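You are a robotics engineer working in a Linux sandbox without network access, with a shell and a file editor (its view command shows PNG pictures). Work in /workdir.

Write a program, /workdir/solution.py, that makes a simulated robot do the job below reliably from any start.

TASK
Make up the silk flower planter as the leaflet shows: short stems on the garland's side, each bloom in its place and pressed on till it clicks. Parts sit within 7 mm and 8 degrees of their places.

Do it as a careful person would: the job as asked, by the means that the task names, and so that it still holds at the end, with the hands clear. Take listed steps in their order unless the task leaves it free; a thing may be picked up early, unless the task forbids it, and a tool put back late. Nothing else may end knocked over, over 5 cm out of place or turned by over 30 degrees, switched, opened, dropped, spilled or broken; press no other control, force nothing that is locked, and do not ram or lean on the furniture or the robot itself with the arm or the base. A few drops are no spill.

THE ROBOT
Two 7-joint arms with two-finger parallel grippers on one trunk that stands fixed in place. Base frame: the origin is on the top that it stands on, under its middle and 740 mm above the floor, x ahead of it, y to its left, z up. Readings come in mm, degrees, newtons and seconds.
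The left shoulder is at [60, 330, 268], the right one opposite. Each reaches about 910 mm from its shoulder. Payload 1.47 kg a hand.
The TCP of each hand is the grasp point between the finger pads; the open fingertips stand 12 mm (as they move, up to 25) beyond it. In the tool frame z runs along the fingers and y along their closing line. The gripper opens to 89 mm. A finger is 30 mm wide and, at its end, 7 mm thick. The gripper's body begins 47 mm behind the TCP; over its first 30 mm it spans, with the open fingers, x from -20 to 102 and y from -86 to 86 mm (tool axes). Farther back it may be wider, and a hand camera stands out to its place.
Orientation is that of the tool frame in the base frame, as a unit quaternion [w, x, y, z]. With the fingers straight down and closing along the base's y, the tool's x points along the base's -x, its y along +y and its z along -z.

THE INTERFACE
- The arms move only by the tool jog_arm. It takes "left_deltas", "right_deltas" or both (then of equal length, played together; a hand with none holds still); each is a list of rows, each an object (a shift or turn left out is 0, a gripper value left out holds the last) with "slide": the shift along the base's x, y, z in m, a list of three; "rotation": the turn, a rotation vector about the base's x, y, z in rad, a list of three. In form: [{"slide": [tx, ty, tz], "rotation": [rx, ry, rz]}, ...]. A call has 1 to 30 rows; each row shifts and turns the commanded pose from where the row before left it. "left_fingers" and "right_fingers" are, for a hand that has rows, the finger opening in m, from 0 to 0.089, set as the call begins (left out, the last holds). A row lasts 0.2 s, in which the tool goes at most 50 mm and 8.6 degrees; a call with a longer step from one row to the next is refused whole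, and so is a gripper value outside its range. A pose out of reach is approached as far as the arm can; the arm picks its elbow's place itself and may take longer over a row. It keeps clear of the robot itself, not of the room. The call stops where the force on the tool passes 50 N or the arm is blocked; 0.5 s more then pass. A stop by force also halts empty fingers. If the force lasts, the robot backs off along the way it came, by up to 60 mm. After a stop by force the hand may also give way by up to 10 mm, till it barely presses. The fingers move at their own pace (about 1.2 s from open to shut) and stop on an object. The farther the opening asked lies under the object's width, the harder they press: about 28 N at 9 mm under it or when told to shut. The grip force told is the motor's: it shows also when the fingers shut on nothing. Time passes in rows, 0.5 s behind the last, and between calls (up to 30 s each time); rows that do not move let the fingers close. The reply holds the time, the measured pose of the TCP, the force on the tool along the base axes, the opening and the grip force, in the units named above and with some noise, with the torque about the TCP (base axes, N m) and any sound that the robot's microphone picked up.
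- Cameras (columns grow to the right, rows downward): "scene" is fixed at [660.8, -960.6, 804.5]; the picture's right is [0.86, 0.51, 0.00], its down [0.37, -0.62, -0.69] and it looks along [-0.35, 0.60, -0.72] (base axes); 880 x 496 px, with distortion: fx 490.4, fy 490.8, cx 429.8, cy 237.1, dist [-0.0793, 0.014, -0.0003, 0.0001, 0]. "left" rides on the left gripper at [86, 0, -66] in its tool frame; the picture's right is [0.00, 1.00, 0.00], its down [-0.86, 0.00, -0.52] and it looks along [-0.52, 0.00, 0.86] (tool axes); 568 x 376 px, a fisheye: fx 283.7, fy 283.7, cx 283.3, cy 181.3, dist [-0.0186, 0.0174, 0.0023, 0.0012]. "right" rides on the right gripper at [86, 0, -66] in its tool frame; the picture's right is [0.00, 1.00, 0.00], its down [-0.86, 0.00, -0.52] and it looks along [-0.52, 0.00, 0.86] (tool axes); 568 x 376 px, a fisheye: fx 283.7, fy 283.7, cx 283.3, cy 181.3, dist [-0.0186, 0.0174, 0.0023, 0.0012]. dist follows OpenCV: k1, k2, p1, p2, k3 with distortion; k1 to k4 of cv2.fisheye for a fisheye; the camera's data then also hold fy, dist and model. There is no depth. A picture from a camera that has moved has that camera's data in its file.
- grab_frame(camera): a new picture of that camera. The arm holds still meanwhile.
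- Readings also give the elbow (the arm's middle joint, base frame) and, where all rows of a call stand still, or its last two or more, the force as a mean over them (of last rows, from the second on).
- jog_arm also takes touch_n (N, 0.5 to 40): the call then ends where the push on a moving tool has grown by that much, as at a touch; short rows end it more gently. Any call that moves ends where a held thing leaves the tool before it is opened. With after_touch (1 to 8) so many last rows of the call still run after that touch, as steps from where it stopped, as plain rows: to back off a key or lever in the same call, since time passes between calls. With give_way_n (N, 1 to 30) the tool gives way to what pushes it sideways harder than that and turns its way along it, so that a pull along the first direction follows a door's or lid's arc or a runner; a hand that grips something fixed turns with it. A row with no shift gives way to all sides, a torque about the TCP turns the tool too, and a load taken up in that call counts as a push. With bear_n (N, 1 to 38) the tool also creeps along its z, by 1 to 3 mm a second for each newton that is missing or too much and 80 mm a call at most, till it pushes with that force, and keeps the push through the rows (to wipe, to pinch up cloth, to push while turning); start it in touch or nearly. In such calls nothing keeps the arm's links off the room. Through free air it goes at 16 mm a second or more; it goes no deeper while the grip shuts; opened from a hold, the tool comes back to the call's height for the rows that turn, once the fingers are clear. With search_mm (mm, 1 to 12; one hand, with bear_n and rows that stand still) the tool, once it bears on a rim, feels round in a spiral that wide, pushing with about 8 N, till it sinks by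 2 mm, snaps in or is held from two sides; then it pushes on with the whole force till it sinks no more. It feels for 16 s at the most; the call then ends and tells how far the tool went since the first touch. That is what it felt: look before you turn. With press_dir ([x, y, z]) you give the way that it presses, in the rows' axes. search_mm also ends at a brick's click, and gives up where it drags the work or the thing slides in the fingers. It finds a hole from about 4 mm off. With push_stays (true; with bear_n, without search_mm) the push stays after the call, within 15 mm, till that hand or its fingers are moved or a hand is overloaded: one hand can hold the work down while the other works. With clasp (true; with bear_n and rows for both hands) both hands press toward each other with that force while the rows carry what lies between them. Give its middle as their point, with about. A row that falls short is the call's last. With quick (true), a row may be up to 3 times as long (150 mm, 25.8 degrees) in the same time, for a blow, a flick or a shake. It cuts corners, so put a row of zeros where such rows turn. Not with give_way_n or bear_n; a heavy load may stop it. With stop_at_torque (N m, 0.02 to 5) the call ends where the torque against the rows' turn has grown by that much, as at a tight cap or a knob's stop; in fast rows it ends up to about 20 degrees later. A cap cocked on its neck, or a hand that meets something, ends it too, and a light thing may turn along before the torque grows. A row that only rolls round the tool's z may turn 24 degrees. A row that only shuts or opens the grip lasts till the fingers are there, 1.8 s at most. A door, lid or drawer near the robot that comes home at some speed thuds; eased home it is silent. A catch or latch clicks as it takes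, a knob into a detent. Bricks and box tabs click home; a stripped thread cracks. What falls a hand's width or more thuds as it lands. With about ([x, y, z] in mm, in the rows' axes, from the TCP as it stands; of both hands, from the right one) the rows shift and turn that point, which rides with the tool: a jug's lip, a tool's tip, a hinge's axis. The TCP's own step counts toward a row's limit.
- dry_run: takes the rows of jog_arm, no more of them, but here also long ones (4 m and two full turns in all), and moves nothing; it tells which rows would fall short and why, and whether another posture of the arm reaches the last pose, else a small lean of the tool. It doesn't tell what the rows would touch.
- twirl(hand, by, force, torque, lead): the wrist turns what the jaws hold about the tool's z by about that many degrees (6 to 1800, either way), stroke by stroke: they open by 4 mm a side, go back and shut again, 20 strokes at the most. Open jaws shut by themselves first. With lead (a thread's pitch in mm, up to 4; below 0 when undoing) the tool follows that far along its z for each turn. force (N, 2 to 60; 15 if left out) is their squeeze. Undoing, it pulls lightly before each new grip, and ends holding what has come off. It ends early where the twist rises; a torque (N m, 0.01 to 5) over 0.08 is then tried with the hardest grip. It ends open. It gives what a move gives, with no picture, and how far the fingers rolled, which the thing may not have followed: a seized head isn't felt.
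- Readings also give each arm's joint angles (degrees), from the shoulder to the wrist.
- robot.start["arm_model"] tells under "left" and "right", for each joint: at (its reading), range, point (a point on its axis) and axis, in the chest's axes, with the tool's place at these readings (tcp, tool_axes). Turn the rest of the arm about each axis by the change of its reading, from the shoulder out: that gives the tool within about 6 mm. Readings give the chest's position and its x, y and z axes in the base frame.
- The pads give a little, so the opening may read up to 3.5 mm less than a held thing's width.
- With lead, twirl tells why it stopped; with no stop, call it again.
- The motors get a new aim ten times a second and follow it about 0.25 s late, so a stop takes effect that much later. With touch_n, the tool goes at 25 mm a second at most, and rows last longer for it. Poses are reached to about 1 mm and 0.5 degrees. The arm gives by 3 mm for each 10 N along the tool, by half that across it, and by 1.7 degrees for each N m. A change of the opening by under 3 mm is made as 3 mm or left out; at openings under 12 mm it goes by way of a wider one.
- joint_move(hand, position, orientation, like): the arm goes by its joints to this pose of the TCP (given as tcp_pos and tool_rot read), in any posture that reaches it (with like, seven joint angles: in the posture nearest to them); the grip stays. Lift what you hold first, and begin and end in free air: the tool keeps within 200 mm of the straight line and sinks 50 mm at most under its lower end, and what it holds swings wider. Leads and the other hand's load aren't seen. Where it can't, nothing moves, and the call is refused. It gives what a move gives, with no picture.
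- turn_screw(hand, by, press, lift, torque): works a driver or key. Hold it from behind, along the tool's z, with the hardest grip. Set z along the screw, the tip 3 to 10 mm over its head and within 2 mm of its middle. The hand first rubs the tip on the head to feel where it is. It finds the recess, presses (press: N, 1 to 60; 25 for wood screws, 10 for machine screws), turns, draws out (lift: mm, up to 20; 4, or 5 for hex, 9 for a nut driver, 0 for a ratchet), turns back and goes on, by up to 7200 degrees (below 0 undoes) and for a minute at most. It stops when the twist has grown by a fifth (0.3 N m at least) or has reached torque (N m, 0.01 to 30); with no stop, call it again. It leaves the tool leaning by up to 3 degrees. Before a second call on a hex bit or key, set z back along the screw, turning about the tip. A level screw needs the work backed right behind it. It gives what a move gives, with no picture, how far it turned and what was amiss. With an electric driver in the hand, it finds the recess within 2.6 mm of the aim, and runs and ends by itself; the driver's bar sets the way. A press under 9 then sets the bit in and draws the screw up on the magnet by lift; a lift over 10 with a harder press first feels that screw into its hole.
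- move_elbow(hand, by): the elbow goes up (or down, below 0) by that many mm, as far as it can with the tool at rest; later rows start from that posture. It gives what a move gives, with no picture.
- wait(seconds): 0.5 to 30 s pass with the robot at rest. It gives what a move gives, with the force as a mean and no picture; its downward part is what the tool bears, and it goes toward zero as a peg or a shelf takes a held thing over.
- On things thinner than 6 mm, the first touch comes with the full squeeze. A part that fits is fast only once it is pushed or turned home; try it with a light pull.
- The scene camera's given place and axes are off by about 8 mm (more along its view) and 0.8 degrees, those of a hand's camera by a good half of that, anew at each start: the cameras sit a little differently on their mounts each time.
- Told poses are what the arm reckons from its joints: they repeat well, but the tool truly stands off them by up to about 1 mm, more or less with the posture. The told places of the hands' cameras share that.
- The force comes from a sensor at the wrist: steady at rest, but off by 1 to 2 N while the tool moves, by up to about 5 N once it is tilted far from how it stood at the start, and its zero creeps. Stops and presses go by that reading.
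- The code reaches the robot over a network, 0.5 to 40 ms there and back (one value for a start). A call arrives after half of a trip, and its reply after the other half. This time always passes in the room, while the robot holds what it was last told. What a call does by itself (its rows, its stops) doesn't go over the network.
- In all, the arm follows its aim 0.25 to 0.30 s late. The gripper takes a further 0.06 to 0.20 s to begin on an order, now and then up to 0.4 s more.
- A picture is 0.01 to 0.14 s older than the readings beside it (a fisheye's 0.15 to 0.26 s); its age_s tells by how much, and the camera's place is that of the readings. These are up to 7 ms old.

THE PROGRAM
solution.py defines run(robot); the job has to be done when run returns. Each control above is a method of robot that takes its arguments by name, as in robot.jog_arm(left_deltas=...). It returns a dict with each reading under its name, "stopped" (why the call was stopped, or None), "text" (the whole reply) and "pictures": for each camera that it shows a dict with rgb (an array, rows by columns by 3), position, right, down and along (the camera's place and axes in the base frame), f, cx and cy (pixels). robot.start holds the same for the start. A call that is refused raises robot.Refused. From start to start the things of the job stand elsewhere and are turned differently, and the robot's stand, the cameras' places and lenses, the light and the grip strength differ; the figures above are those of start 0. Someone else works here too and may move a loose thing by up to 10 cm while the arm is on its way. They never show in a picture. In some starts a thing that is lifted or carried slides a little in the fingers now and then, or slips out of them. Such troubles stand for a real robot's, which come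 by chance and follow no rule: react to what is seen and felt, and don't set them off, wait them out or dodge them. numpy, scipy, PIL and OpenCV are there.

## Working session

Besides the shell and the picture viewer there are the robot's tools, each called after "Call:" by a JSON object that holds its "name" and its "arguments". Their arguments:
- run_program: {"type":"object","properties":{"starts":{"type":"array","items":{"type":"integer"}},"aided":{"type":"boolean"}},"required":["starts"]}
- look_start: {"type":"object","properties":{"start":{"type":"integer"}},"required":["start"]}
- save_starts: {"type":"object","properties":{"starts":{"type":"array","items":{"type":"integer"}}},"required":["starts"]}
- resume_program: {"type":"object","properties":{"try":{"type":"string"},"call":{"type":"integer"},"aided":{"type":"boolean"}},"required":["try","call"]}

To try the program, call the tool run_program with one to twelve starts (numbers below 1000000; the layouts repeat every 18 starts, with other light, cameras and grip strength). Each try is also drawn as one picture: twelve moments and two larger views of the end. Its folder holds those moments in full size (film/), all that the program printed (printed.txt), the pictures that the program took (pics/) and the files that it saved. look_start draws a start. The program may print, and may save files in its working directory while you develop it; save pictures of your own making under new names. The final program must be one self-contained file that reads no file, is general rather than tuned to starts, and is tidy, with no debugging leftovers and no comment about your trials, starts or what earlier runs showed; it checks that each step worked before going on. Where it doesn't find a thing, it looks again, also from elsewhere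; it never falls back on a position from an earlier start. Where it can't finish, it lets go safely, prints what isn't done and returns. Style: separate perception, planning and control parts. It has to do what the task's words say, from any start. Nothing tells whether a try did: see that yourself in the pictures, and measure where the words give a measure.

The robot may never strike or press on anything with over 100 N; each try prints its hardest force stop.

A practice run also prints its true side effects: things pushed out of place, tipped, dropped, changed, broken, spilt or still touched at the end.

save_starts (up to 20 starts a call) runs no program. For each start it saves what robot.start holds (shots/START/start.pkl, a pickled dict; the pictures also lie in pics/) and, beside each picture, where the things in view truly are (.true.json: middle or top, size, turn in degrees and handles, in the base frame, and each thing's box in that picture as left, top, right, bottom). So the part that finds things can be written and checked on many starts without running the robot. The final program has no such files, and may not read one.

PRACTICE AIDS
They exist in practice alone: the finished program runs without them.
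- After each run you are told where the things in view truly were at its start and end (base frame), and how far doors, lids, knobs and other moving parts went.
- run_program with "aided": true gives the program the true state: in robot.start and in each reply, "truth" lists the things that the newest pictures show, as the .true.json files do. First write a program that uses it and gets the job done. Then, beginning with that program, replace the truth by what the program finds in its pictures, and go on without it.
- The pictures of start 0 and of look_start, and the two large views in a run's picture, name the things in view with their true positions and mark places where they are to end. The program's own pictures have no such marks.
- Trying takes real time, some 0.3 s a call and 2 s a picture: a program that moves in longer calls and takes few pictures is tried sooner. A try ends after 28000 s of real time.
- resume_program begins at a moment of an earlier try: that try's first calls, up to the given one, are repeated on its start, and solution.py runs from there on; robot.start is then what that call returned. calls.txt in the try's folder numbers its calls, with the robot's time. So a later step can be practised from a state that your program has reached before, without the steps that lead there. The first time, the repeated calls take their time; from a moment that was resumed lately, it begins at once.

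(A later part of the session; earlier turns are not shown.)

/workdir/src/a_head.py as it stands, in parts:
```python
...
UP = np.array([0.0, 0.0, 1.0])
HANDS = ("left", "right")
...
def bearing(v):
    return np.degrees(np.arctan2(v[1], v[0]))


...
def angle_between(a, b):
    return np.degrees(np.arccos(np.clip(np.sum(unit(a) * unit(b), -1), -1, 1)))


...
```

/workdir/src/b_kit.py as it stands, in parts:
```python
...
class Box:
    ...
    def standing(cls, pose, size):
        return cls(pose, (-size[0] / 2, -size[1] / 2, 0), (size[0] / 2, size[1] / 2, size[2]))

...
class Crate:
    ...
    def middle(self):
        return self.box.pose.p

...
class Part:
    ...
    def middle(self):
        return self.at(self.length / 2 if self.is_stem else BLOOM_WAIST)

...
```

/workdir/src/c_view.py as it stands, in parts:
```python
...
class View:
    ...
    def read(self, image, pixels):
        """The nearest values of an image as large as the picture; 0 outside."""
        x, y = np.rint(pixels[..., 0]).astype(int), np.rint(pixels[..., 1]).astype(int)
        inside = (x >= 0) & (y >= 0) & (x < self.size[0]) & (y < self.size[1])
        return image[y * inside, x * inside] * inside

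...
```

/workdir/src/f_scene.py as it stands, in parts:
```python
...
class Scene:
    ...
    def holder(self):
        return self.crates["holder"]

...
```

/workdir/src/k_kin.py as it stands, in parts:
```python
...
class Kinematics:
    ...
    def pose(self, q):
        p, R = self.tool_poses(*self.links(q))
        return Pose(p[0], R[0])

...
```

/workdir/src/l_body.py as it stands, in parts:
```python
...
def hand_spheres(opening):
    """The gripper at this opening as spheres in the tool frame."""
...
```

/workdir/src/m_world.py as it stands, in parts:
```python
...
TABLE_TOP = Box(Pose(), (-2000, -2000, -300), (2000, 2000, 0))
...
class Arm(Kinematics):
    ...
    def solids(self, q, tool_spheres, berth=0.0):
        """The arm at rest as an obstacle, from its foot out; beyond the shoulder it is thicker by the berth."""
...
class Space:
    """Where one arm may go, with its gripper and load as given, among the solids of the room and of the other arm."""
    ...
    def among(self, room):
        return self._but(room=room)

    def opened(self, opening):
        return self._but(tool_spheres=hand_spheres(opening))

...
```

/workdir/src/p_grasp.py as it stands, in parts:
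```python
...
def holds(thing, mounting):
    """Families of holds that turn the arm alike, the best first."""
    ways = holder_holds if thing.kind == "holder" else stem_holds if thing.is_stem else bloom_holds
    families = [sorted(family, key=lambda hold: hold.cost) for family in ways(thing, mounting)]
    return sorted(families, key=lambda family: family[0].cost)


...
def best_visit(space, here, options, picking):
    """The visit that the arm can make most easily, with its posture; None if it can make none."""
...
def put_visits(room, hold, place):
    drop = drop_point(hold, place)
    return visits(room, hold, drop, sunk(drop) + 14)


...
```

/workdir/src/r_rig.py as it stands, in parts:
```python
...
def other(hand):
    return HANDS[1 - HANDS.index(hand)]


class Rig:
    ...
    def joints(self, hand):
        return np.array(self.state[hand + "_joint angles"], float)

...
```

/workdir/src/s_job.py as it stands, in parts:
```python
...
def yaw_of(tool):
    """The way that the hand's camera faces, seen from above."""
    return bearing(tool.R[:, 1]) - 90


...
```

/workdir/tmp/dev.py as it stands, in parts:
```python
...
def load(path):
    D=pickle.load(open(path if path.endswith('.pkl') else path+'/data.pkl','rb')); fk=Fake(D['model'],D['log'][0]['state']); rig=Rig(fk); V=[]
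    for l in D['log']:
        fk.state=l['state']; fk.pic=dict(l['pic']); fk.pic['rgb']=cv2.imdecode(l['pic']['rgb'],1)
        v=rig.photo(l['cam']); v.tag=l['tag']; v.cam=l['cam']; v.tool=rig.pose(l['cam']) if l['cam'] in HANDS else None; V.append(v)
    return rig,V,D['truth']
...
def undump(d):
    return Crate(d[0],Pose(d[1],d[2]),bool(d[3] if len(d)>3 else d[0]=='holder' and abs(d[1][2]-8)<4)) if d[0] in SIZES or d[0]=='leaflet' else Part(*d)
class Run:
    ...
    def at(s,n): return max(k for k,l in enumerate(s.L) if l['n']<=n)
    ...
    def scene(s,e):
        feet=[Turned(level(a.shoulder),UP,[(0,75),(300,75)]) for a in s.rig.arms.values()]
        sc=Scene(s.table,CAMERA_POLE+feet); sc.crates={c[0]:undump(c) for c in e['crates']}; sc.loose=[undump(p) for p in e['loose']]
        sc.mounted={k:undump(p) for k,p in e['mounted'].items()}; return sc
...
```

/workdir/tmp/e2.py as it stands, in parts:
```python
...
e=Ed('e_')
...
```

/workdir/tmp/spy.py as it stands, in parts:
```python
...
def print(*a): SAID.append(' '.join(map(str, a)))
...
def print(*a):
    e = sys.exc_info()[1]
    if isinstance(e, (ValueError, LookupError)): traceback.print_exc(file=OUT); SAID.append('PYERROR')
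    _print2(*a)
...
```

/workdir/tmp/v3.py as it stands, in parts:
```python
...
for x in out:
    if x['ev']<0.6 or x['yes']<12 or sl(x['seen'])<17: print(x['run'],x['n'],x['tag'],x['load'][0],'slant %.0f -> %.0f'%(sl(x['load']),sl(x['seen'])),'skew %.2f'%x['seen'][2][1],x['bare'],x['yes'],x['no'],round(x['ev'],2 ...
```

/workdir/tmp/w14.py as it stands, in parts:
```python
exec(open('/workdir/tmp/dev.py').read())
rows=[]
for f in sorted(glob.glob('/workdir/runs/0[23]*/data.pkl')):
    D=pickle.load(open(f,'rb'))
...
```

```bash
cd /workdir && cat src/f_scene.py
```

```text
@dataclass
class Scene:
    """What is known of the things on the table. Mounted parts are kept by (hole, kind), in the holder's frame.

    A hole is unchecked from when a stem is brought to it till it has been looked at closely."""
    table: Table
    fixtures: list
    crates: dict = field(default_factory=dict)
    loose: list = field(default_factory=list)
    mounted: dict = field(default_factory=dict)
    unchecked: set = field(default_factory=set)
    views: list = field(default_factory=list)
    garland_known: bool = False

    @property
    def holder(self):
        return self.crates["holder"]

    @property
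    def seated(self):
        return "holder" in self.crates and self.holder.seated

    def things(self):
        return [*self.crates.values(), *self.loose, *(self.standing(*key) for key in self.mounted)]

    def room(self, without=()):
        """The solids that stand on the table, and the wall."""
        things = [thing for thing in self.things() if thing not in without]
        return [self.table.wall()] + [solid for thing in things for solid in thing.solids()]

    def walls(self, without=None):
        return [wall for crate in self.crates.values() if crate is not without for wall in crate.walls()]

    def bloom_boxes(self, half):
        return [Box(Pose(part.middle), [-half] * 3, [half] * 3) for part in self.things() if part.kind in BLOOMS]

    def ground(self, point):
        """The height of the top under a point."""
        boxes = [crate.box for kind, crate in self.crates.items() if kind in ("block", "board", "holder")]
        tops = [box.bounds[1][2] for box in boxes if box.distance(np.array([*point[:2], box.pose.p[2]])) < 0]
        return max(tops, default=0.0)

    def standing(self, hole, kind):
        return self.mounted[hole, kind].placed(self.holder.pose)

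    def place(self, hole, kind):
        """Where a part belongs."""
        if kind == "holder":
            return Crate(kind, self.crates["planter"].pose.shifted(PLANTER_FLOOR * UP), seated=True)
        if kind in STEM_LENGTH:
            return Part(kind, self.holder.pose.out(HOLES[hole] - HOLE_DEPTH * UP), UP)
        return Part(kind, self.standing(hole, stem_for(hole)).tip - (PIN + 1) * UP, UP)

    def open_steps(self):
        """For each of the leaflet's steps that isn't done, the parts still wanted, by hole."""
        steps = [{hole: kind for hole, kind in step.items()
                  if not ((hole, kind) in self.mounted or kind == "holder" and self.seated)}
                 for step in STEPS]
        return [step for step in steps if step]

    def wanted(self):
        return Counter(kind for step in self.open_steps() for kind in step.values() if kind != "holder")

    def unseen(self, held=()):
        """The kinds of things that should be on the table, unless they are held, and have not been found."""
        wanted = Counter(["holder", "planter", "leaflet", "block", "board"]) + self.wanted()
        return list((wanted - Counter(thing.kind for thing in [*self.crates.values(), *self.loose, *held])).elements())

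    def add(self, thing):
        if isinstance(thing, Crate):
            self.crates[thing.kind] = thing
        else:
            self.loose.append(thing)

    def remove(self, thing):
        if isinstance(thing, Crate):
            del self.crates[thing.kind]
        else:
            self.loose.remove(thing)

    def mount(self, hole, part):
        self.mounted[hole, part.kind] = part.placed(self.holder.pose.inverse())

    def take_stock(self, views):
        """Find everything afresh in pictures of the whole table."""
        self.views = views
        self._find_crates(views)
        for hole in self.unchecked:
            self.mount(hole, self.place(hole, stem_for(hole)))
        for hole, kind in list(self.mounted):
            part = self.standing(hole, kind)
            if (presence(part, views, self.walls()) < -0.2
                    or hole in self.unchecked and stem_at(part, views, self.walls())[1] < 0.25):
                del self.mounted[hole, kind]
        standing = [solid for key in self.mounted for solid in self.standing(*key).solids()]
        hull = Hull(views, self.table, self.crates.values(), self.fixtures + standing)
        self.loose = []
        for part in find_stems(hull) + [bloom for kind in BLOOMS for bloom in find_blooms(hull, kind)]:
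            ground = self.ground(part.middle)
            if not part.is_stem and part.middle[2] - ground < BLOOM_WAIST - 4:
                part, _ = study_bloom(part, views, self.walls(), ground)
            if sum(part.kind == known.kind for known in self.loose) < self.wanted()[part.kind]:
                self.loose.append(part)

    def _find_crates(self, views):
        """A crate that is too much hidden to be found is kept where it was, as long as its colour shows there."""
        former = self.crates
        if self.garland_known:
            self._follow_planter(views)
        else:
            holder = find_holder(views, self.table, PLANTER_FLOOR if self.seated else 0.0)
            self.crates = {"holder": holder} if holder else {}
        for kind in ("leaflet", "planter", "block", "board"):
            walls = [known.box for known in self.crates.values()]
            if kind == "planter" and self.seated:
                crate = planter_round(self.holder)
            else:
                crate = find_crate(kind, views, self.table, walls)
            if kind in former and (crate is None or norm(crate.middle - former[kind].middle) > 150):
                crate = former[kind] if presence(former[kind], views, walls) > 0 else crate
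            if crate:
                self.crates[kind] = fit_rim(crate, views) if kind == "planter" else crate

    def _follow_planter(self, views):
        """Keep the seated holder where it is known to be, unless the views show it elsewhere."""
        holder, count = fit_holes(self.holder, views)
        if count < 8:
            holder = find_crate("holder", views, self.table, floor=PLANTER_FLOOR, least=0.6) or self.holder
            holder = self.holder.placed(self.holder.motion_to(fit_holes(holder, views, reach=14)[0]))
        distance, angle = holder.pose.gap(self.holder.pose)
        self.crates = {"holder": holder if distance > 6 or angle > 3 else self.holder}

    def confirm(self, views, near, reach=260.0):
        """Make sure that the things near a point are still where they were seen."""
        for thing in self.things():
            if norm(thing.middle - near) < reach and thing.kind != "leaflet":
                if presence(thing, views, self.walls(thing)) < (0 if isinstance(thing, Crate) else -0.3):
                    raise Trouble(f"{name(thing)} is no longer where it was seen")

    def restudy(self, thing, views):
        """Place a loose thing anew by close pictures."""
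        walls = self.walls(thing)
        if thing.kind == "holder" and thing.lean < 3:
            seen, count = fit_holes(thing, views, reach=12, doubt=(10, 10, 3, 1, 1, 5))
            sure = count >= 3
        elif thing.kind == "holder":
            seen, share = study_holder(thing, views, walls)
            sure = share > 0.25
        elif thing.is_stem:
            seen, share, _ = best_stem(thing.middle, thing.axis, views, walls, [thing.kind])
            sure = share > 0.3
        else:
            seen, share = study_bloom(thing, views, walls, self.ground(thing.middle))
            sure = share > 0.3
        if not sure:
            raise Trouble(f"{name(thing)} is not made out from close by")
        self.remove(thing)
        self.add(seen)
        return seen

    def restudy_holder(self, views):
        """Place the seated holder anew by its empty holes."""
        holder, count = fit_holes(self.holder, views, reach=9, doubt=(3, 3, 1, 0.05, 0.05, 1))
        if not count:
            raise Trouble("the holder's holes are not where they were seen")
        self.crates["holder"] = holder

    def restudy_stem(self, hole, views):
        """Place a mounted stem anew; it may lean a little in its hole."""
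        stem = self.standing(hole, stem_for(hole))
        walls, pivot = self.walls() + self.bloom_boxes(17), Pose(stem.at(HOLE_DEPTH))
        stem, share = fit(stem, views, walls, (2, 2, 1.5, 1, 1, 1e-3), pivot, reaches=(6, 3, 2))
        if share < 0.25:
            raise Trouble(f"the stem in hole {hole} is not where it was seen")
        self.mount(hole, stem)

    def check_hole(self, hole, views):
        """Count the stem in a hole as mounted if close pictures show it at the bottom, and else as loose."""
        place = self.place(hole, stem_for(hole))
        stem, share = stem_at(place, views, self.walls())
        self.unchecked.remove(hole)
        del self.mounted[hole, place.kind]
        if share < 0.35:
            raise Trouble(f"no stem is seen standing in hole {hole}")
        if abs(stem.tip[2] - place.tip[2]) < 5:
            self.mount(hole, stem)
        else:
            self.add(stem)

    def turn_to_garland(self, views):
        """Set the holder's -y on the garland's side, if the views tell which that is."""
        planter = Crate("planter", self.holder.placed(self.holder.motion_to(self.crates["planter"])).pose)
        side = garland_side(planter, views, self.walls(self.crates["planter"]) + self.bloom_boxes(24))
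        self.garland_known = abs(side) >= 1
        if side >= 1:
            self.crates["holder"] = replace(self.holder, pose=self.holder.frames()[1])


def stem_for(hole):
    return "long" if hole % 2 else "short"


def name(thing):
    return f"the {thing.kind}" + (" stem" if thing.kind in STEM_LENGTH else " bloom" if thing.kind in BLOOMS else "")
```

```bash
cd /workdir && ls runs | grep -E "start(0|18|36|54|72|90)$"; for r in 037_start90 035_start72; do ls runs/$r; grep -E "PLAN|picked|TROUBLE" runs/$r/log.txt | tail -14 | cut -c1-200; done; awk '$1>700 && $1<860' runs/047_start108/calls.txt | awk '{printf "%s:%s:%s ", $1,$2,substr($4,1,5)} END{print ""}'; ls runs/047_start108/pics | sed -n '280,300p'
```

```text
006_start0
012_start0
014_start0
016_start0
018_start0
019_start0
021_start18
025_start36
026_start0
027_start0
028_start0
032_start54
035_start72
037_start90
calls.txt
data.pkl
film.png
log.txt
printed.txt
solution.py
[310  475s c 48] PLAN left short [ 271.2 -274.7   15.8] -> [ 267.5 -461.7   88. ] mount True cost 10+11+74 open 26
[337  523s c 50] picked left short [ 270.8 -274.1   16.6] -> [ 267.5 -461.7   88. ] mount True cost 10+5+74 open 26 w 8.2
[365  569s c 52] PLAN right red [ 664.1 -578.3   27.2] -> [ 376.  -389.4  221.2] mount True cost 0+14+6 open 62
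[385  602s c 53] picked right red [ 664.3 -575.1   27. ] -> [ 376.  -389.4  221.2] mount True cost 0+8+5 open 62 w 43.2
[410  632s c 54] PLAN right white [ 633.2 -381.2   27.5] -> [ 318.8 -450.5  221.6] mount True cost 0+8+6 open 62
[426  655s c 56] picked right white [ 632.9 -378.7   27. ] -> [ 318.8 -450.5  221.6] mount True cost 0+7+6 open 62 w 43.5
[450  683s c 57] PLAN right red [ 494.8 -549.8   27.2] -> [ 260.6 -512.5  222.4] mount True cost 0+7+5 open 62
[466  708s c 58] picked right red [ 494.  -548.2   25.8] -> [ 260.6 -512.5  222.4] mount True cost 0+10+5 open 62 w 42.8
[491  738s c 60] PLAN right yellow [ 533.1 -379.9   35.9] -> [ 380.6 -336.9  167.3] mount True cost 0+11+6 open 62
[507  762s c 61] picked right yellow [ 532.9 -377.2   36.9] -> [ 380.6 -336.9  167.3] mount True cost 0+7+7 open 62 w 42.8
[530  788s c 64] PLAN right purple [ 704.1 -415.2   25.8] -> [ 325.8 -398.8  167.6] mount True cost 32+8+75 open 62
[546  818s c 66] picked right purple [ 703.7 -412.2   26.8] -> [ 325.8 -398.8  167.6] mount True cost 32+5+76 open 62 w 43.9
[578  861s c 70] PLAN right yellow [ 551.5 -594.9   28.6] -> [ 267.  -459.8  166.6] mount True cost 32+11+148 open 62
[596  893s c 73] picked right yellow [ 552.  -592.8   26.9] -> [ 267.  -459.8  166.6] mount True cost 34+4+173 open 53 w 43.5
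calls.txt
film.png
printed.txt
solution.py
701:1129.1:jog_a 702:1131.6:joint 703:1134.7:jog_a 704:1135.8:wait 705:1135.8:grab_ 706:1139.2:jog_a 707:1140.4:jog_a 708:1144.4:jog_a 709:1175.8:joint 710:1176.9:wait 711:1176.9:grab_ 712:1178.8:joint 713:1179.8:wait 714:1179.8:grab_ 715:1181.4:jog_a 716:1182.5:joint 717:1183.5:wait 718:1183.6:grab_ 719:1187.7:jog_a 720:1189.0:jog_a 721:1190.5:jog_a 722:1193.7:jog_a 723:1195.1:joint 724:1198.3:jog_a 725:1199.3:wait 726:1199.4:grab_ 727:1202.0:jog_a 728:1203.1:jog_a 729:1206.3:jog_a 730:1237.7:joint 731:1238.8:wait 732:1238.8:grab_ 733:1240.5:joint 734:1241.5:wait 735:1241.6:grab_ 736:1243.2:jog_a 737:1244.6:joint 738:1245.6:wait 739:1245.6:grab_ 740:1249.8:jog_a 741:1251.1:jog_a 742:1252.7:jog_a 743:1255.9:jog_a 744:1256.8:joint 745:1260.0:jog_a 746:1261.0:wait 747:1261.0:grab_ 748:1263.7:jog_a 749:1264.8:jog_a 750:1268.0:jog_a 751:1281.9:joint 752:1282.9:wait 753:1283.0:grab_ 754:1285.5:joint 755:1286.6:wait 756:1286.6:grab_ 757:1289.0:jog_a 758:1290.1:joint 759:1291.2:wait 760:1291.2:grab_ 761:1295.3:jog_a 762:1296.7:jog_a 763:1298.2:jog_a 764:1301.3:jog_a 765:1302.8:joint 766:1306.0:jog_a 767:1307.0:wait 768:1307.0:grab_ 769:1309.9:jog_a 770:1311.1:jog_a 771:1314.3:jog_a 772:1324.3:joint 773:1325.3:wait 774:1325.3:grab_ 775:1327.1:joint 776:1328.1:wait 777:1328.1:grab_ 778:1329.9:jog_a 779:1331.1:joint 780:1332.2:wait 781:1332.2:grab_ 782:1336.3:jog_a 783:1337.7:jog_a 784:1339.2:jog_a 785:1342.4:jog_a 786:1343.8:jog_a 787:1344.8:wait 788:1344.8:grab_ 789:1348.2:joint 790:1349.4:jog_a 791:1350.5:wait 792:1350.5:grab_ 793:1352.7:joint 794:1354.8:joint 795:1355.8:wait 796:1355.8:grab_ 797:1358.1:joint 798:1359.1:wait 799:1359.1:grab_ 800:1361.2:joint 801:1362.2:wait 802:1362.2:grab_ 803:1363.8:joint 804:1364.9:wait 805:1364.9:grab_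 806:1367.5:joint 807:1368.5:wait 808:1368.6:grab_ 809:1370.4:joint 810:1372.9:joint 811:1373.9:wait 812:1374.0:grab_ 813:1375.3:joint 814:1376.3:wait 815:1376.3:grab_ 816:1379.0:joint 817:1381.5:joint 818:1382.5:wait 819:1382.5:grab_ 820:1386.7:joint 821:1387.7:wait 822:1387.8:grab_ 823:1420.8:joint 824:1423.8:joint 825:1424.8:wait 826:1424.9:grab_ 827:1427.6:joint 828:1430.2:joint 829:1431.2:wait 830:1431.2:grab_ 831:1434.0:joint 832:1436.5:joint 833:1437.5:wait 834:1437.5:grab_ 835:1440.2:joint 836:1442.8:joint 837:1443.8:wait 838:1443.8:grab_ 839:1445.8:jog_a 840:1447.4:joint 841:1448.9:joint 842:1449.9:wait 843:1449.9:grab_ 844:1454.0:jog_a 845:1455.4:jog_a 846:1456.9:jog_a 847:1460.0:jog_a 848:1463.9:joint 849:1467.1:jog_a 850:1468.1:wait 851:1468.1:grab_ 852:1471.0:jog_a 853:1472.2:jog_a 854:1475.4:jog_a 855:1497.2:joint 856:1498.2:wait 857:1498.2:grab_ 858:1500.8:joint 859:1501.8:wait 
1555_right.png
1559_right.json
1559_right.png
1563_right.json
1563_right.png
1571_scene.json
1571_scene.png
1575_right.json
1575_right.png
1579_right.json
1579_right.png
1582_right.json
1582_right.png
1585_right.json
1585_right.png
1589_right.json
1589_right.png
158_right.json
158_right.png
1593_right.json
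1593_right.pnggrep: runs/035_start72/log.txt: No such file or directory
```

```bash
cd /workdir && cat src/n_route.py; cat src/r_rig.py
```

```text
JOINT_WEIGHT = np.array([1.0, 1.0, 0.8, 0.8, 0.55, 0.55, 0.3])
TRAVEL_GAP = 22.0


def effort(a, b):
    return norm((a - b) * JOINT_WEIGHT)


def strain(q):
    """How far postures are from an easy one: elbow up, joints well inside their ranges and out of line."""
    q = np.atleast_2d(q)
    return (0.5 * np.abs(q[:, 2]) + 0.25 * np.abs(q[:, 4]) + np.maximum(np.abs(q[:, 1]) - 65, 0)
            + 1.5 * np.maximum(np.abs(q[:, [0, 2, 4, 6]]) - 145, 0).sum(1)
            + 2.0 * np.maximum(55 - q[:, 3], 0) + 1.5 * np.maximum(np.abs(q[:, 5] - 90) - 60, 0))


def seed_postures(arm, p, count):
    """Rough postures from which to solve for each of the places p; count for each."""
    p = np.repeat(p, count, 0)
    way = np.degrees(np.arctan2(*(p - arm.shoulder)[:, [1, 0]].T)) * arm.axes[0][2]
    seeds = RANDOM.normal([0, 0, 0, 110, 0, 70, 0], [30, 25, 35, 20, 60, 45, 100], (len(p), 7))
    seeds[:, 0] += way
    return np.clip(seeds, arm.low + 10, arm.high - 10)


def postures(space, poses, count=10, near=None):
    """Free postures for the poses, as (index of the pose, joints, slack)."""
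    p, R = np.array([pose.p for pose in poses]), np.array([pose.R for pose in poses])
    seeds = seed_postures(space.arm, p, count)
    if near is not None:
        seeds[::count] = near
    index = np.repeat(np.arange(len(poses)), count)
    q, solved = space.arm.solve(p[index], R[index], seeds, steps=24, centring=0.25)
    index, q = index[solved], q[solved]
    slack = space.arm_slack(q) if len(q) else np.zeros(0)
    return index[slack > 0], q[slack > 0], slack[slack > 0]


def follow(space, q, poses):
    """The postures that straight moves through the poses lead to from q, or None where they are not free."""
    here, path = space.arm.pose(q), [q]
    for pose in poses:
        distance, angle = here.gap(pose)
        for share in np.linspace(0, 1, int(max(distance / 30, angle / 10)) + 2)[1:]:
            step = here.toward(pose, share)
            q, solved = space.arm.solve(step.p, step.R, path[-1][None], steps=8)
            if not solved[0] or np.abs(q[0] - path[-1]).max() > 28:
                return None
            path.append(q[0])
        here = pose
    path = np.array(path)
    return path if space.arm_slack(path).min() > min(-4, space.arm_slack(path[:1])[0] - 2) else None


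def route(space, start, goal):
    """Postures to pass, each in a straight line of the joints, from start to goal; None if none is found."""
    space, ends = space.including(start), np.array([start, goal])
    lack = np.maximum(1.0 - space.slack(ends, TRAVEL_GAP), 0)
    if lack[1] > TRAVEL_GAP + 6:
        return None

    def free(a, b):
        """The share of the way from a to b that is free. Near the ends, the gaps may be as small as there."""
        q = np.linspace(a, b, int(effort(a, b) / 1.2) + 2)
        pardon = np.max([lack[k] * np.clip(1.15 - effort(q, ends[k]) / 25, 0, 1) for k in (0, 1)], 0)
        for first in range(0, len(q), 24):
            hits = np.flatnonzero(space.slack(q[first:first + 24], TRAVEL_GAP) + pardon[first:first + 24] < 0)
            if len(hits):
                return max(first + hits[0] - 2, 0) / (len(q) - 1)
        return 1.0

    if free(start, goal) == 1:
        return [goal]
    trees = [[(start, None)], [(goal, None)]]
    for tree in trees:
        pose = space.arm.pose(tree[0][0])
        for rise in (60, 130, 220):
            q, solved = space.arm.solve(pose.p + rise * UP, pose.R, tree[-1][0][None])
            if solved[0] and free(tree[-1][0], q[0]) == 1:
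                tree.append((q[0], tree[-1]))

    def grow(tree, target):
        parent = min(tree, key=lambda node: effort(node[0], target))
        share = free(parent[0], target)
        if share == 1 or share * effort(parent[0], target) > 4:
            tree.append((parent[0] + share * (target - parent[0]), parent))
            return tree[-1], share == 1
        return None, False

    def trail(node):
        return [] if node is None else trail(node[1]) + [node[0]]

    for attempt in range(400):
        side = attempt % 2
        if attempt < 2:
            node = trees[side][-1]
        else:
            blend = start + RANDOM.random() * (goal - start)
            spread = min(20 + attempt / 3, 70) / JOINT_WEIGHT ** 0.7
            node, _ = grow(trees[side], np.clip(RANDOM.normal(blend, spread), space.low, space.high))
        if node is None:
            continue
        other, joined = grow(trees[1 - side], node[0])
        if joined:
            a, b = (node, other) if side == 0 else (other, node)
            return shortened(trail(a) + trail(b)[::-1][1:], free)[1:]
    return None


def shortened(path, free):
    for _ in range(2):
        kept = [path[0]]
        at = 0
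        while at < len(path) - 1:
            at = next((k for k in range(len(path) - 1, at + 1, -1) if free(path[at], path[k]) == 1), at + 1)
            kept.append(path[at])
        for k in range(1, len(kept) - 1):
            for share in (0.6, 0.3):
                nearer = kept[k] + share * ((kept[k - 1] + kept[k + 1]) / 2 - kept[k])
                if free(kept[k - 1], nearer) == 1 and free(nearer, kept[k + 1]) == 1:
                    kept[k] = nearer
                    break
        path = kept
    return path


# ======================================================================================
# Control
# ======================================================================================

WIDE_OPEN = 88.0
WIDTHS = {"holder": (53.5, 65), "long": (3.5, 11), "short": (3.5, 11), **dict.fromkeys(BLOOMS, (34.5, 49))}


def other(hand):
    return HANDS[1 - HANDS.index(hand)]


class Rig:
    """The robot's readings, cameras and plain moves."""

    def __init__(self, robot):
        self.robot, self.state = robot, robot.start
        self.arms = {hand: Arm(hand, self.state["arm_model"][hand], self.state["chest position"]) for hand in HANDS}
        self.shoulders = [arm.shoulder for arm in self.arms.values()]
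        self.cameras = {name: Camera() for name in ("scene", *HANDS)}
        self.loads = dict.fromkeys(HANDS)

    def joints(self, hand):
        return np.array(self.state[hand + "_joint angles"], float)

    def pose(self, hand):
        axes = Rotation.from_quat(np.roll(self.state[hand + "_tool_rot"], -1)).as_matrix()
        return Pose(self.state[hand + "_tcp_pos"], axes)

    def opening(self, hand):
        return float(np.clip(self.state[hand + "_grip_width"], 0, 89))

    def force(self, hand):
        return np.array(self.state[hand + "_force"], float)

    def heard(self, sound):
        return any(sound in line for line in self.state["text"].splitlines() if "heard" in line)

    def grips(self, hand, kind):
        """Whether the fingers press on something as wide as a thing of this kind."""
        low, high = WIDTHS[kind]
        return low < self.opening(hand) < high and self.state[hand + "_grip_force"] > 5

    def held(self):
        """The loads by hand, as they now lie in the room."""
        return {hand: load.placed(self.pose(hand)) for hand, load in self.loads.items() if load}

    def tool_spheres(self, hand):
        load = self.loads[hand]
        return np.vstack([hand_spheres(self.opening(hand))] + ([load.spheres()] if load else []))

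    def solids(self, hand, berth=35.0):
        return self.arms[hand].solids(self.joints(hand), self.tool_spheres(hand), berth)

    def space(self, hand, room, tool_spheres=None):
        tool_spheres = self.tool_spheres(hand) if tool_spheres is None else tool_spheres
        return Space(self.arms[hand], tool_spheres, room, self.solids(other(hand)))

    def photo(self, camera):
        self.state = self.robot.wait(seconds=0.5)
        picture = self.robot.grab_frame(camera=camera)["pictures"][camera]
        spheres, grippers = [POLE_SPHERES], {}
        for hand in HANDS:
            *links, _ = self.solids(hand, berth=0)
            grippers[hand] = placed_spheres(hand_spheres(self.opening(hand)), self.pose(hand)) + [0, 0, 0, 1]
            spheres += [np.column_stack([balls.centres, balls.radii + 6]) for balls in links]
            spheres += [grippers[hand], self.arms[hand].flange]
            if self.loads[hand]:
                spheres.append(placed_spheres(self.loads[hand].spheres(), self.pose(hand)) + [0, 0, 0, 2])
        tool = self.pose(camera) if camera in HANDS else None
        return View(picture, self.cameras[camera], np.vstack(spheres), tool, grippers.get(camera))

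    def travel(self, space, goal):
        """Go by the joints to a posture, round whatever is in the way."""
        hand = space.arm.hand
        for _ in range(4):
            path = route(space, self.joints(hand), goal)
            if path is None:
                break
            if all(self._swing(space.arm, corner, corner is path[-1]) for corner in path):
                return
        raise NoWay(f"the {hand} arm finds no free way")

    def _swing(self, arm, goal, last):
        """One straight line of the joints, in steps that the arm accepts. False if it takes a posture of its own."""
        start = self.joints(arm.hand)
        stops = list(np.linspace(goal, start, int(effort(start, goal) / 55) + 2)[:-1])
        while stops:
            q = stops[-1]
            if not self._joint_move(arm, q):
                if effort(start, q) > 8:
                    stops.append((start + q) / 2)
                    continue
                self.glide(arm.hand, arm.pose(q), leeway=16.0)
            start = stops.pop()
            planned, taken = arm.link_centres(*arm.links([q, self.joints(arm.hand)]))[:, arm.link_of >= 3]
            if norm(planned - taken).max() > 60 and (stops or not last):
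                return False
        return True

    def _joint_move(self, arm, q):
        pose = arm.pose(q)
        try:
            self.state = self.robot.joint_move(
                hand=arm.hand, position=pose.p.tolist(), like=q.tolist(),
                orientation=np.roll(Rotation.from_matrix(pose.R).as_quat(), 1).tolist())
        except self.robot.Refused:
            return False
        if self.state["stopped"]:
            raise Trouble(f"the {arm.hand} arm was stopped on its way: {self.state['stopped']}")
        return True

    def jog(self, hand, rows, **options):
        self.state = self.robot.jog_arm(**{hand + "_deltas": rows}, **options)
        return self.state["stopped"]

    def feel(self, hand, goal, touch, creep=0.0):
        """Go in a straight line, slowly over the last mm, till something pushes back. Returns the way that is left."""
        start = self.pose(hand)
        distance, angle = start.gap(goal)
        slow = np.linspace(min(creep, distance), 0, int(min(creep, distance) / 1.5) + 2 if creep else 1)
        brisk = np.linspace(distance, slow[0], int(max((distance - slow[0]) / 20, angle / 6)) + 2)
        shares = -np.diff(np.concatenate([brisk, slow[1:]])) / max(distance, 1e-6)
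        turns = np.where(np.arange(len(shares)) < len(brisk) - 1, 1 / (len(brisk) - 1), 0)
        spin = Rotation.from_matrix(goal.R @ start.R.T).as_rotvec()
        rows = [{"slide": (share * (goal.p - start.p) / 1000).tolist(), "rotation": (part * spin).tolist()}
                for share, part in zip(shares, turns)]
        stopped = self.jog(hand, rows, touch_n=touch)
        if stopped and "as was asked" not in stopped:
            raise Trouble(f"the {hand} arm was stopped: {stopped}")
        return (goal.p - self.pose(hand).p) @ unit(goal.p - start.p)

    def glide(self, hand, goal, touch=8.0, leeway=4.0):
        """Go in a straight line through what should be free air."""
        for _ in range(2):
            self.feel(hand, goal, touch)
            distance, angle = self.pose(hand).gap(goal)
            if self.state["stopped"] or distance < 2.5 and angle < 2:
                break
        if distance > leeway or angle > 0.75 * leeway:
            trouble = Trouble if self.state["stopped"] else NoWay
            raise trouble(f"the {hand} hand came to a stop {distance:.0f} mm from its aim")

    def shift(self, hand, by):
        """A plain short move, which may press on something."""
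        stopped = self.jog(hand, [{"slide": (np.asarray(by) / 1000).tolist()}])
        if stopped:
            raise Trouble(f"the {hand} arm was stopped: {stopped}")

    def fingers(self, hand, opening):
        self.jog(hand, [{"slide": [0, 0, 0]}], **{hand + "_fingers": opening / 1000})
        return self.opening(hand)
```

```bash
cd /workdir && cat > tmp/t108.py <<'E'
exec(open('/workdir/tmp/dev.py').read())
R=Run('037_start90'); e=[x for x in R.E if x['what']=='plan'][-1]; sc=R.scene(e); rig=R.rig
k=R.at(e['n']); R.fk.state=rig.state=R.L[k]['state']
print('holder',sc.holder.pose.p,bearing(sc.holder.pose.R[:,0]),[ (key,sc.standing(*key).middle.round(1)) for key in sc.mounted])
print('shoulders',rig.shoulders)
place=undump(e['place']); thing=sc.loose[0]; print(place.middle,thing.middle,thing.lean)
room=sc.room([thing])
for hand in HANDS:
    rest=rig.solids(other(hand))[:None if hand=='right' else 1]
    sp=Space(rig.arms[hand],hand_spheres(50),[],rest).among(room+[TABLE_TOP])
    for fam in holds(thing,True):
        for h in fam:
            puts=put_visits(room,h,place); 
            res=[best_visit(sp.opened(h.opening),rig.joints(hand),puts,False) for _ in range(3)] if puts else []
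            print(hand,'slant %.0f'%angle_between(h.load.axis,-UP),'cost',h.cost,'open',h.opening,'n',len(puts),[(round(yaw_of(v.goal)),round(v.cost)) for v in puts],'->',[r and (round(yaw_of(r.goal)),round(r.cost)) for r in res])
E
python tmp/t108.py 2>&1 | cut -c1-420
```

```text
holder [ 322.16 -425.58    9.11] -132.77315251423977 [((1, 'long'), array([ 375. , -389.6,  114.1])), ((3, 'long'), array([ 317.5, -450.2,  114.6])), ((5, 'long'), array([ 260.5, -512.7,  114. ])), ((0, 'short'), array([ 380.2, -334.3,   87.2])), ((2, 'short'), array([ 323.4, -398.3,   87.3])), ((4, 'short'), array([ 267. , -459.8,   87.6])), ((1, 'red'), array([ 375. , -388.8,  220.6])), ((3, 'white'), array([ 317.7
shoulders [array([ 60.1, 330.2, 267.9]), array([  60.1, -329.8,  267.9])]
[ 266.98 -459.76  166.61] [ 551.53 -594.94   28.63] 0.0
left slant 30 cost 0.0 open 62 n 5 [(-52, 91), (-45, 83), (-38, 95), (-30, 116), (-22, 123)] -> [None, None, None]
left slant 30 cost 12.0 open 62 n 9 [(-75, 146), (-68, 102), (-60, 76), (-52, 58), (-45, 54), (-38, 69), (-30, 86), (-22, 100), (-15, 113)] -> [(-60, 91), (-60, 91), (-60, 91)]
left slant 30 cost 13.5 open 53 n 7 [(-68, 133), (-60, 105), (-52, 95), (-45, 87), (-38, 101), (-30, 114), (-22, 110)] -> [(-60, 121), (-60, 121), (-60, 121)]
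left slant 30 cost 25.5 open 53 n 9 [(-75, 134), (-68, 91), (-60, 74), (-52, 57), (-45, 59), (-38, 75), (-30, 86), (-22, 90), (-15, 97)] -> [(-60, 89), (-60, 89), (-60, 89)]
left slant 37 cost 5.0 open 62 n 5 [(-68, 121), (-60, 105), (-52, 92), (-45, 108), (-15, 141)] -> [(-60, 117), (-60, 117), (-60, 118)]
left slant 37 cost 17.0 open 62 n 6 [(-75, 120), (-68, 97), (-60, 75), (-52, 63), (-45, 126), (-15, 125)] -> [(-60, 91), (-60, 90), (-60, 93)]
left slant 37 cost 18.5 open 53 n 5 [(-68, 115), (-60, 95), (-52, 88), (-45, 116), (-15, 131)] -> [(-60, 107), (-60, 107), (-60, 107)]
left slant 37 cost 30.5 open 53 n 7 [(-75, 110), (-68, 84), (-60, 70), (-52, 64), (-45, 123), (-15, 112), (-7, 125)] -> [(-60, 85), (-60, 83), (-60, 88)]
left slant 22 cost 10.0 open 62 n 5 [(-52, 102), (-45, 97), (-38, 96), (-30, 114), (-22, 170)] -> [None, None, None]
left slant 22 cost 22.0 open 62 n 8 [(-68, 113), (-60, 82), (-52, 66), (-45, 52), (-38, 47), (-30, 68), (-22, 102), (-15, 139)] -> [None, None, None]
left slant 22 cost 23.5 open 53 n 5 [(-52, 106), (-45, 94), (-38, 95), (-30, 115), (-22, 155)] -> [None, None, None]
left slant 22 cost 35.5 open 53 n 8 [(-68, 107), (-60, 85), (-52, 67), (-45, 49), (-38, 50), (-30, 66), (-22, 92), (-15, 130)] -> [None, None, None]
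left slant 44 cost 15.0 open 62 n 3 [(-68, 115), (-60, 100), (-52, 110)] -> [(-60, 133), (-60, 133), (-60, 133)]
left slant 44 cost 27.0 open 62 n 5 [(-75, 115), (-68, 97), (-60, 77), (-52, 77), (-7, 127)] -> [(-60, 113), (-60, 113), (-60, 113)]
left slant 44 cost 28.5 open 53 n 3 [(-68, 111), (-60, 95), (-52, 99)] -> [(-60, 128), (-60, 128), (-60, 127)]
left slant 44 cost 40.5 open 53 n 5 [(-75, 110), (-68, 84), (-60, 67), (-52, 79), (-7, 120)] -> [(-60, 103), (-60, 102), (-60, 102)]
right slant 30 cost 0.0 open 62 n 5 [(-52, 91), (-45, 83), (-38, 95), (-30, 116), (-22, 123)] -> [None, None, None]
right slant 30 cost 12.0 open 62 n 9 [(-75, 146), (-68, 102), (-60, 76), (-52, 58), (-45, 54), (-38, 69), (-30, 86), (-22, 100), (-15, 113)] -> [None, None, None]
right slant 30 cost 13.5 open 53 n 7 [(-68, 133), (-60, 105), (-52, 95), (-45, 87), (-38, 101), (-30, 114), (-22, 110)] -> [None, None, None]
right slant 30 cost 25.5 open 53 n 9 [(-75, 134), (-68, 91), (-60, 74), (-52, 57), (-45, 59), (-38, 75), (-30, 86), (-22, 90), (-15, 97)] -> [None, None, None]
right slant 37 cost 5.0 open 62 n 5 [(-68, 121), (-60, 105), (-52, 92), (-45, 108), (-15, 141)] -> [None, None, None]
right slant 37 cost 17.0 open 62 n 6 [(-75, 120), (-68, 97), (-60, 75), (-52, 63), (-45, 126), (-15, 125)] -> [None, None, None]
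right slant 37 cost 18.5 open 53 n 5 [(-68, 115), (-60, 95), (-52, 88), (-45, 116), (-15, 131)] -> [None, None, None]
right slant 37 cost 30.5 open 53 n 7 [(-75, 110), (-68, 84), (-60, 70), (-52, 64), (-45, 123), (-15, 112), (-7, 125)] -> [None, None, None]
right slant 22 cost 10.0 open 62 n 5 [(-52, 102), (-45, 97), (-38, 96), (-30, 114), (-22, 170)] -> [None, None, None]
right slant 22 cost 22.0 open 62 n 8 [(-68, 113), (-60, 82), (-52, 66), (-45, 52), (-38, 47), (-30, 68), (-22, 102), (-15, 139)] -> [None, None, None]
right slant 22 cost 23.5 open 53 n 5 [(-52, 106), (-45, 94), (-38, 95), (-30, 115), (-22, 155)] -> [None, None, None]
right slant 22 cost 35.5 open 53 n 8 [(-68, 107), (-60, 85), (-52, 67), (-45, 49), (-38, 50), (-30, 66), (-22, 92), (-15, 130)] -> [None, None, None]
right slant 44 cost 15.0 open 62 n 3 [(-68, 115), (-60, 100), (-52, 110)] -> [None, None, None]
right slant 44 cost 27.0 open 62 n 5 [(-75, 115), (-68, 97), (-60, 77), (-52, 77), (-7, 127)] -> [None, None, None]
right slant 44 cost 28.5 open 53 n 3 [(-68, 111), (-60, 95), (-52, 99)] -> [None, None, None]
right slant 44 cost 40.5 open 53 n 5 [(-75, 110), (-68, 84), (-60, 67), (-52, 79), (-7, 120)] -> [None, None, None]
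```

```bash
cd /workdir && python - <<'E'
import cv2,glob,numpy as np,re
fs=sorted(glob.glob('runs/047_start108/pics/*_right.png'),key=lambda f:int(re.search(r'/(\d+)_right',f).group(1)))
sel=[f for f in fs if 640<=int(re.search(r'/(\d+)_right',f).group(1))<=770]
ims=[]
for f in sel[:24]:
    i=cv2.imread(f); i=cv2.resize(i,None,fx=0.55,fy=0.55,interpolation=cv2.INTER_AREA); cv2.putText(i,f.split('/')[-1][:4],(5,15),0,0.5,(255,255,255),1); ims.append(i)
while len(ims)%5: ims.append(ims[0]*0)
cv2.imwrite('tmp/a.png',np.vstack([np.hstack(ims[k:k+5]) for k in range(0,len(ims),5)]))
E
```

```text
(no output)
```

View /workdir/tmp/a.png

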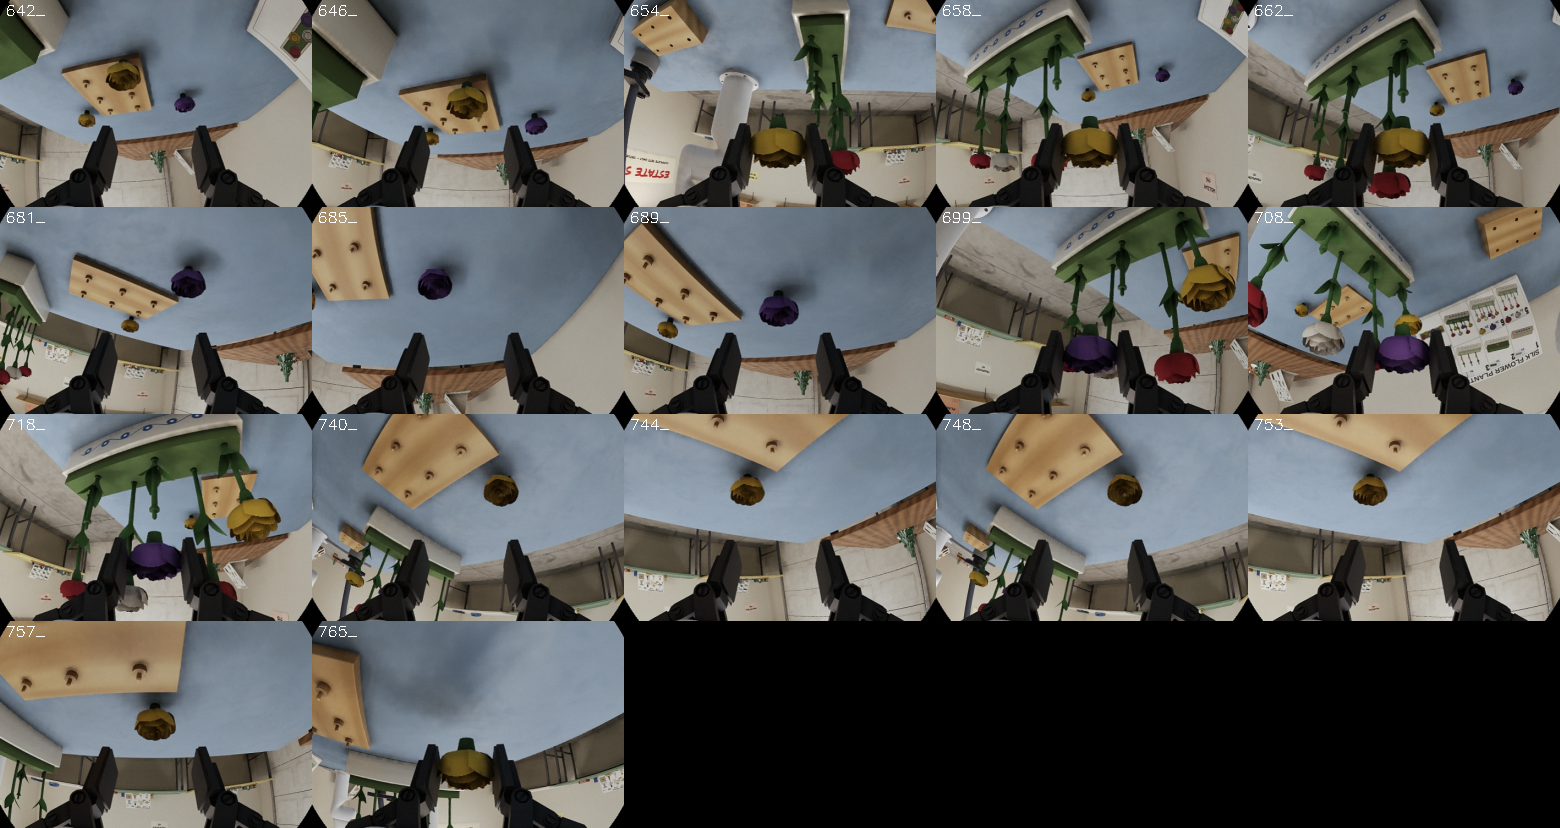

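```bash
cd /workdir && ls runs/*/data.pkl | sed 's/runs\///; s/\/data.pkl//' | awk -F_start '$1>=32{print $0, $2%18}' | sort -k2,2n | tr '\n' ';'; echo; cat src/m_world.py | sed -n 1,200p
```

```text
032_start54 0;037_start90 0;032_start55 1;037_start91 1;032_start56 2;037_start92 2;032_start57 3;037_start93 3;032_start58 4;037_start94 4;032_start59 5;037_start95 5;033_start60 6;033_start61 7;033_start62 8;033_start63 9;036_start63 9;036_start81 9;039_start99 9;043_start99 9;045_start99 9;033_start64 10;036_start82 10;033_start65 11;032_start48 12;033_start66 12;037_start84 12;032_start49 13;033_start67 13;034_start67 13;037_start85 13;032_start50 14;033_start68 14;037_start86 14;032_start51 15;033_start69 15;037_start87 15;032_start52 16;033_start70 16;036_start70 16;037_start88 16;039_start106 16;046_start106 16;032_start53 17;033_start71 17;037_start89 17;
class Unexplored:
    """All that might stand on the table before it has been looked at. Nothing tall stands at the arms' feet."""

    def __init__(self, table, feet):
        self.column = Box(table.frame, (*table.low - 40, -2000), (*table.high + 40, 2000))
        self.feet = level(feet)
        self.bounds = np.array([-2000, -2000, 0]), np.array([2000, 2000, 275])

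    def distance(self, points):
        top = np.interp(cdist(level(points), self.feet).min(1), (170, 260), (150, 275))
        return np.maximum(points[:, 2] - top, self.column.distance(points))


TABLE_TOP = Box(Pose(), (-2000, -2000, -300), (2000, 2000, 0))
CAMERA_POLE = [Turned((-12, 0, 0), UP, [(0, 52), (105, 52), (150, 30), (640, 30), (650, 100), (950, 100)]),
               Box(Pose(), (-115, -28, 85), (48, 28, 115))]
POLE_SPHERES = np.vstack([beads((-12, 0, 10, 62), (-12, 0, 100, 58)), beads((-12, 0, 140, 36), (-12, 0, 650, 36)),
                          beads((-100, 0, 100, 32), (25, 0, 100, 32))])
# No arm reaches round the back of the pole.
DIVIDE = Box(Pose(), (-1000, -1, 0), (-12, 1, 1300))
# The cameras don't look this high, and a shelf may hang there.
OVERHEAD = Box(Pose(), (-2000, -2000, 1030), (2000, 2000, 2000))
# Where the controller lets no gripper go: round the arms' feet and the foot of the camera's pole.
KEEP_OUT = [Balls(np.vstack([beads((77, y, 53, 73), (77, y, 74, 73)),
                             beads((55, y, 56, 73), (55, y, 200, 73), spacing=0.4)]))
            for y in (-330, 330)] + [Balls(np.array([(-12, 0, 35, 68)]))]
GRIPPER_RIM = np.flatnonzero(np.abs(hand_spheres(0)[:, 3] - 4) > 3)


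def carried(spheres, R, t):
    """Centres of these spheres for each of many turns and shifts."""
    return spheres[:, :3] @ R.transpose(0, 2, 1) + t[:, None]


class Arm(Kinematics):
    """An arm's joints together with its shape. It doesn't lean far back, nor straighten its elbow or wrist."""
    LEAST = (-180, -72, -180, 33, -180, 6, -180)

    def __init__(self, hand, model, chest):
        super().__init__(model, chest)
        side = 1 if hand == "right" else -1
        self.hand, self.low = hand, np.maximum(self.low, self.LEAST)
        self.shape = [spheres * [1, side, 1, 1] + [*self.shoulder, 0] for spheres in LINK_SPHERES]
        self.link_of = np.concatenate([[k] * len(spheres) for k, spheres in enumerate(self.shape)])
        self.link_radii = np.concatenate([spheres[:, 3] for spheres in self.shape])
        self.flange = np.array([[*(level(self.shoulder) + 45 * heading(yaw)), 28] for yaw in range(0, 360, 30)])

    def link_centres(self, R, t):
        return np.concatenate([carried(spheres, R[:, k], t[:, k]) for k, spheres in enumerate(self.shape)], 1)

    def solids(self, q, tool_spheres, berth=0.0):
        """The arm at rest as an obstacle, from its foot out; beyond the shoulder it is thicker by the berth."""
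        centres = self.link_centres(*self.links(q))[0]
        links = np.column_stack([centres, self.link_radii + berth * np.minimum(self.link_of / 2, 1)])
        tool = placed_spheres(tool_spheres, self.pose(q)) + [0, 0, 0, berth]
        return [Balls(links[self.link_of < 2]), Balls(links[(self.link_of >= 2) & (self.link_of < 5)]),
                Balls(links[self.link_of >= 5]), Balls(tool)]


class Space:
    """Where one arm may go, with its gripper and load as given, among the solids of the room and of the other arm."""
    LINK_GAP, ROBOT_GAP, SELF_GAP, JOINT_GAP = 22.0, 22.0, 6.0, 7.0

    def __init__(self, arm, tool_spheres, room, other_arm):
        self.arm, self.tool_spheres, self.room = arm, tool_spheres, room
        self.shunned = [*CAMERA_POLE, DIVIDE, OVERHEAD, *other_arm]
        self.low, self.high = arm.low + self.JOINT_GAP, arm.high - self.JOINT_GAP

    def _but(self, **changes):
        space = copy.copy(self)
        vars(space).update(changes)
        return space

    def among(self, room):
        return self._but(room=room)

    def opened(self, opening):
        return self._but(tool_spheres=hand_spheres(opening))

    def including(self, q):
        """With the joints' ranges widened to take in this posture, so that the arm can leave it."""
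        return self._but(low=np.minimum(self.low, q - 1), high=np.maximum(self.high, q + 1))

    def tool_gap(self, p, R):
        """The gap between the room and the gripper with its load, for many poses."""
        return clearance(self.room, carried(self.tool_spheres, R, p), self.tool_spheres[:, 3]).min(1)

    def arm_slack(self, q):
        """What is left of the safety gaps that concern the links and the robot itself."""
        arm = self.arm
        R, t = arm.links(q)
        p, tool_R = arm.tool_poses(R, t)
        links, radii = arm.link_centres(R, t), arm.link_radii
        moving = arm.link_of >= 2
        coarse = self.tool_spheres[(self.tool_spheres[:, 3] > 7.5) | (np.arange(len(self.tool_spheres)) % 4 == 0)]
        tool, rim = carried(coarse, tool_R, p), self.tool_spheres[GRIPPER_RIM]
        slack = [clearance(self.room, links[:, moving], radii[moving]).min(1) - self.LINK_GAP,
                 clearance(self.shunned, links[:, moving], radii[moving]).min(1) - self.ROBOT_GAP,
                 clearance(self.shunned, tool, coarse[:, 3]).min(1) - self.ROBOT_GAP + 10,
                 clearance(KEEP_OUT, carried(rim, tool_R, p), rim[:, 3]).min(1) - 4,
                 3 * np.minimum(q - self.low, self.high - q).min(1)]
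        for near, far, far_radii, gap in (
                (arm.link_of <= 3, tool, coarse[:, 3], self.ROBOT_GAP),
                (arm.link_of == 4, tool, coarse[:, 3], self.SELF_GAP),
                (arm.link_of == 5, tool[:, coarse[:, 2] > -140], coarse[coarse[:, 2] > -140, 3], self.SELF_GAP),
                (arm.link_of <= 2, links[:, arm.link_of >= 5], radii[arm.link_of >= 5], self.SELF_GAP + 8),
                (arm.link_of <= 1, links[:, arm.link_of == 4], radii[arm.link_of == 4], self.SELF_GAP + 8)):
            a = links[:, near]
            square = (a * a).sum(-1)[:, :, None] + (far * far).sum(-1)[:, None] - 2 * a @ far.transpose(0, 2, 1)
            slack.append((np.sqrt(np.maximum(square, 0)) - radii[near, None] - far_radii).min((1, 2)) - gap)
        return np.min(slack, 0)

    def slack(self, q, gap):
        """Above 0 where the postures are free, with this gap round the gripper."""
        q = np.atleast_2d(q)
        return np.minimum(self.arm_slack(q), self.tool_gap(*self.arm.tool_poses(*self.arm.links(q))) - gap)
```

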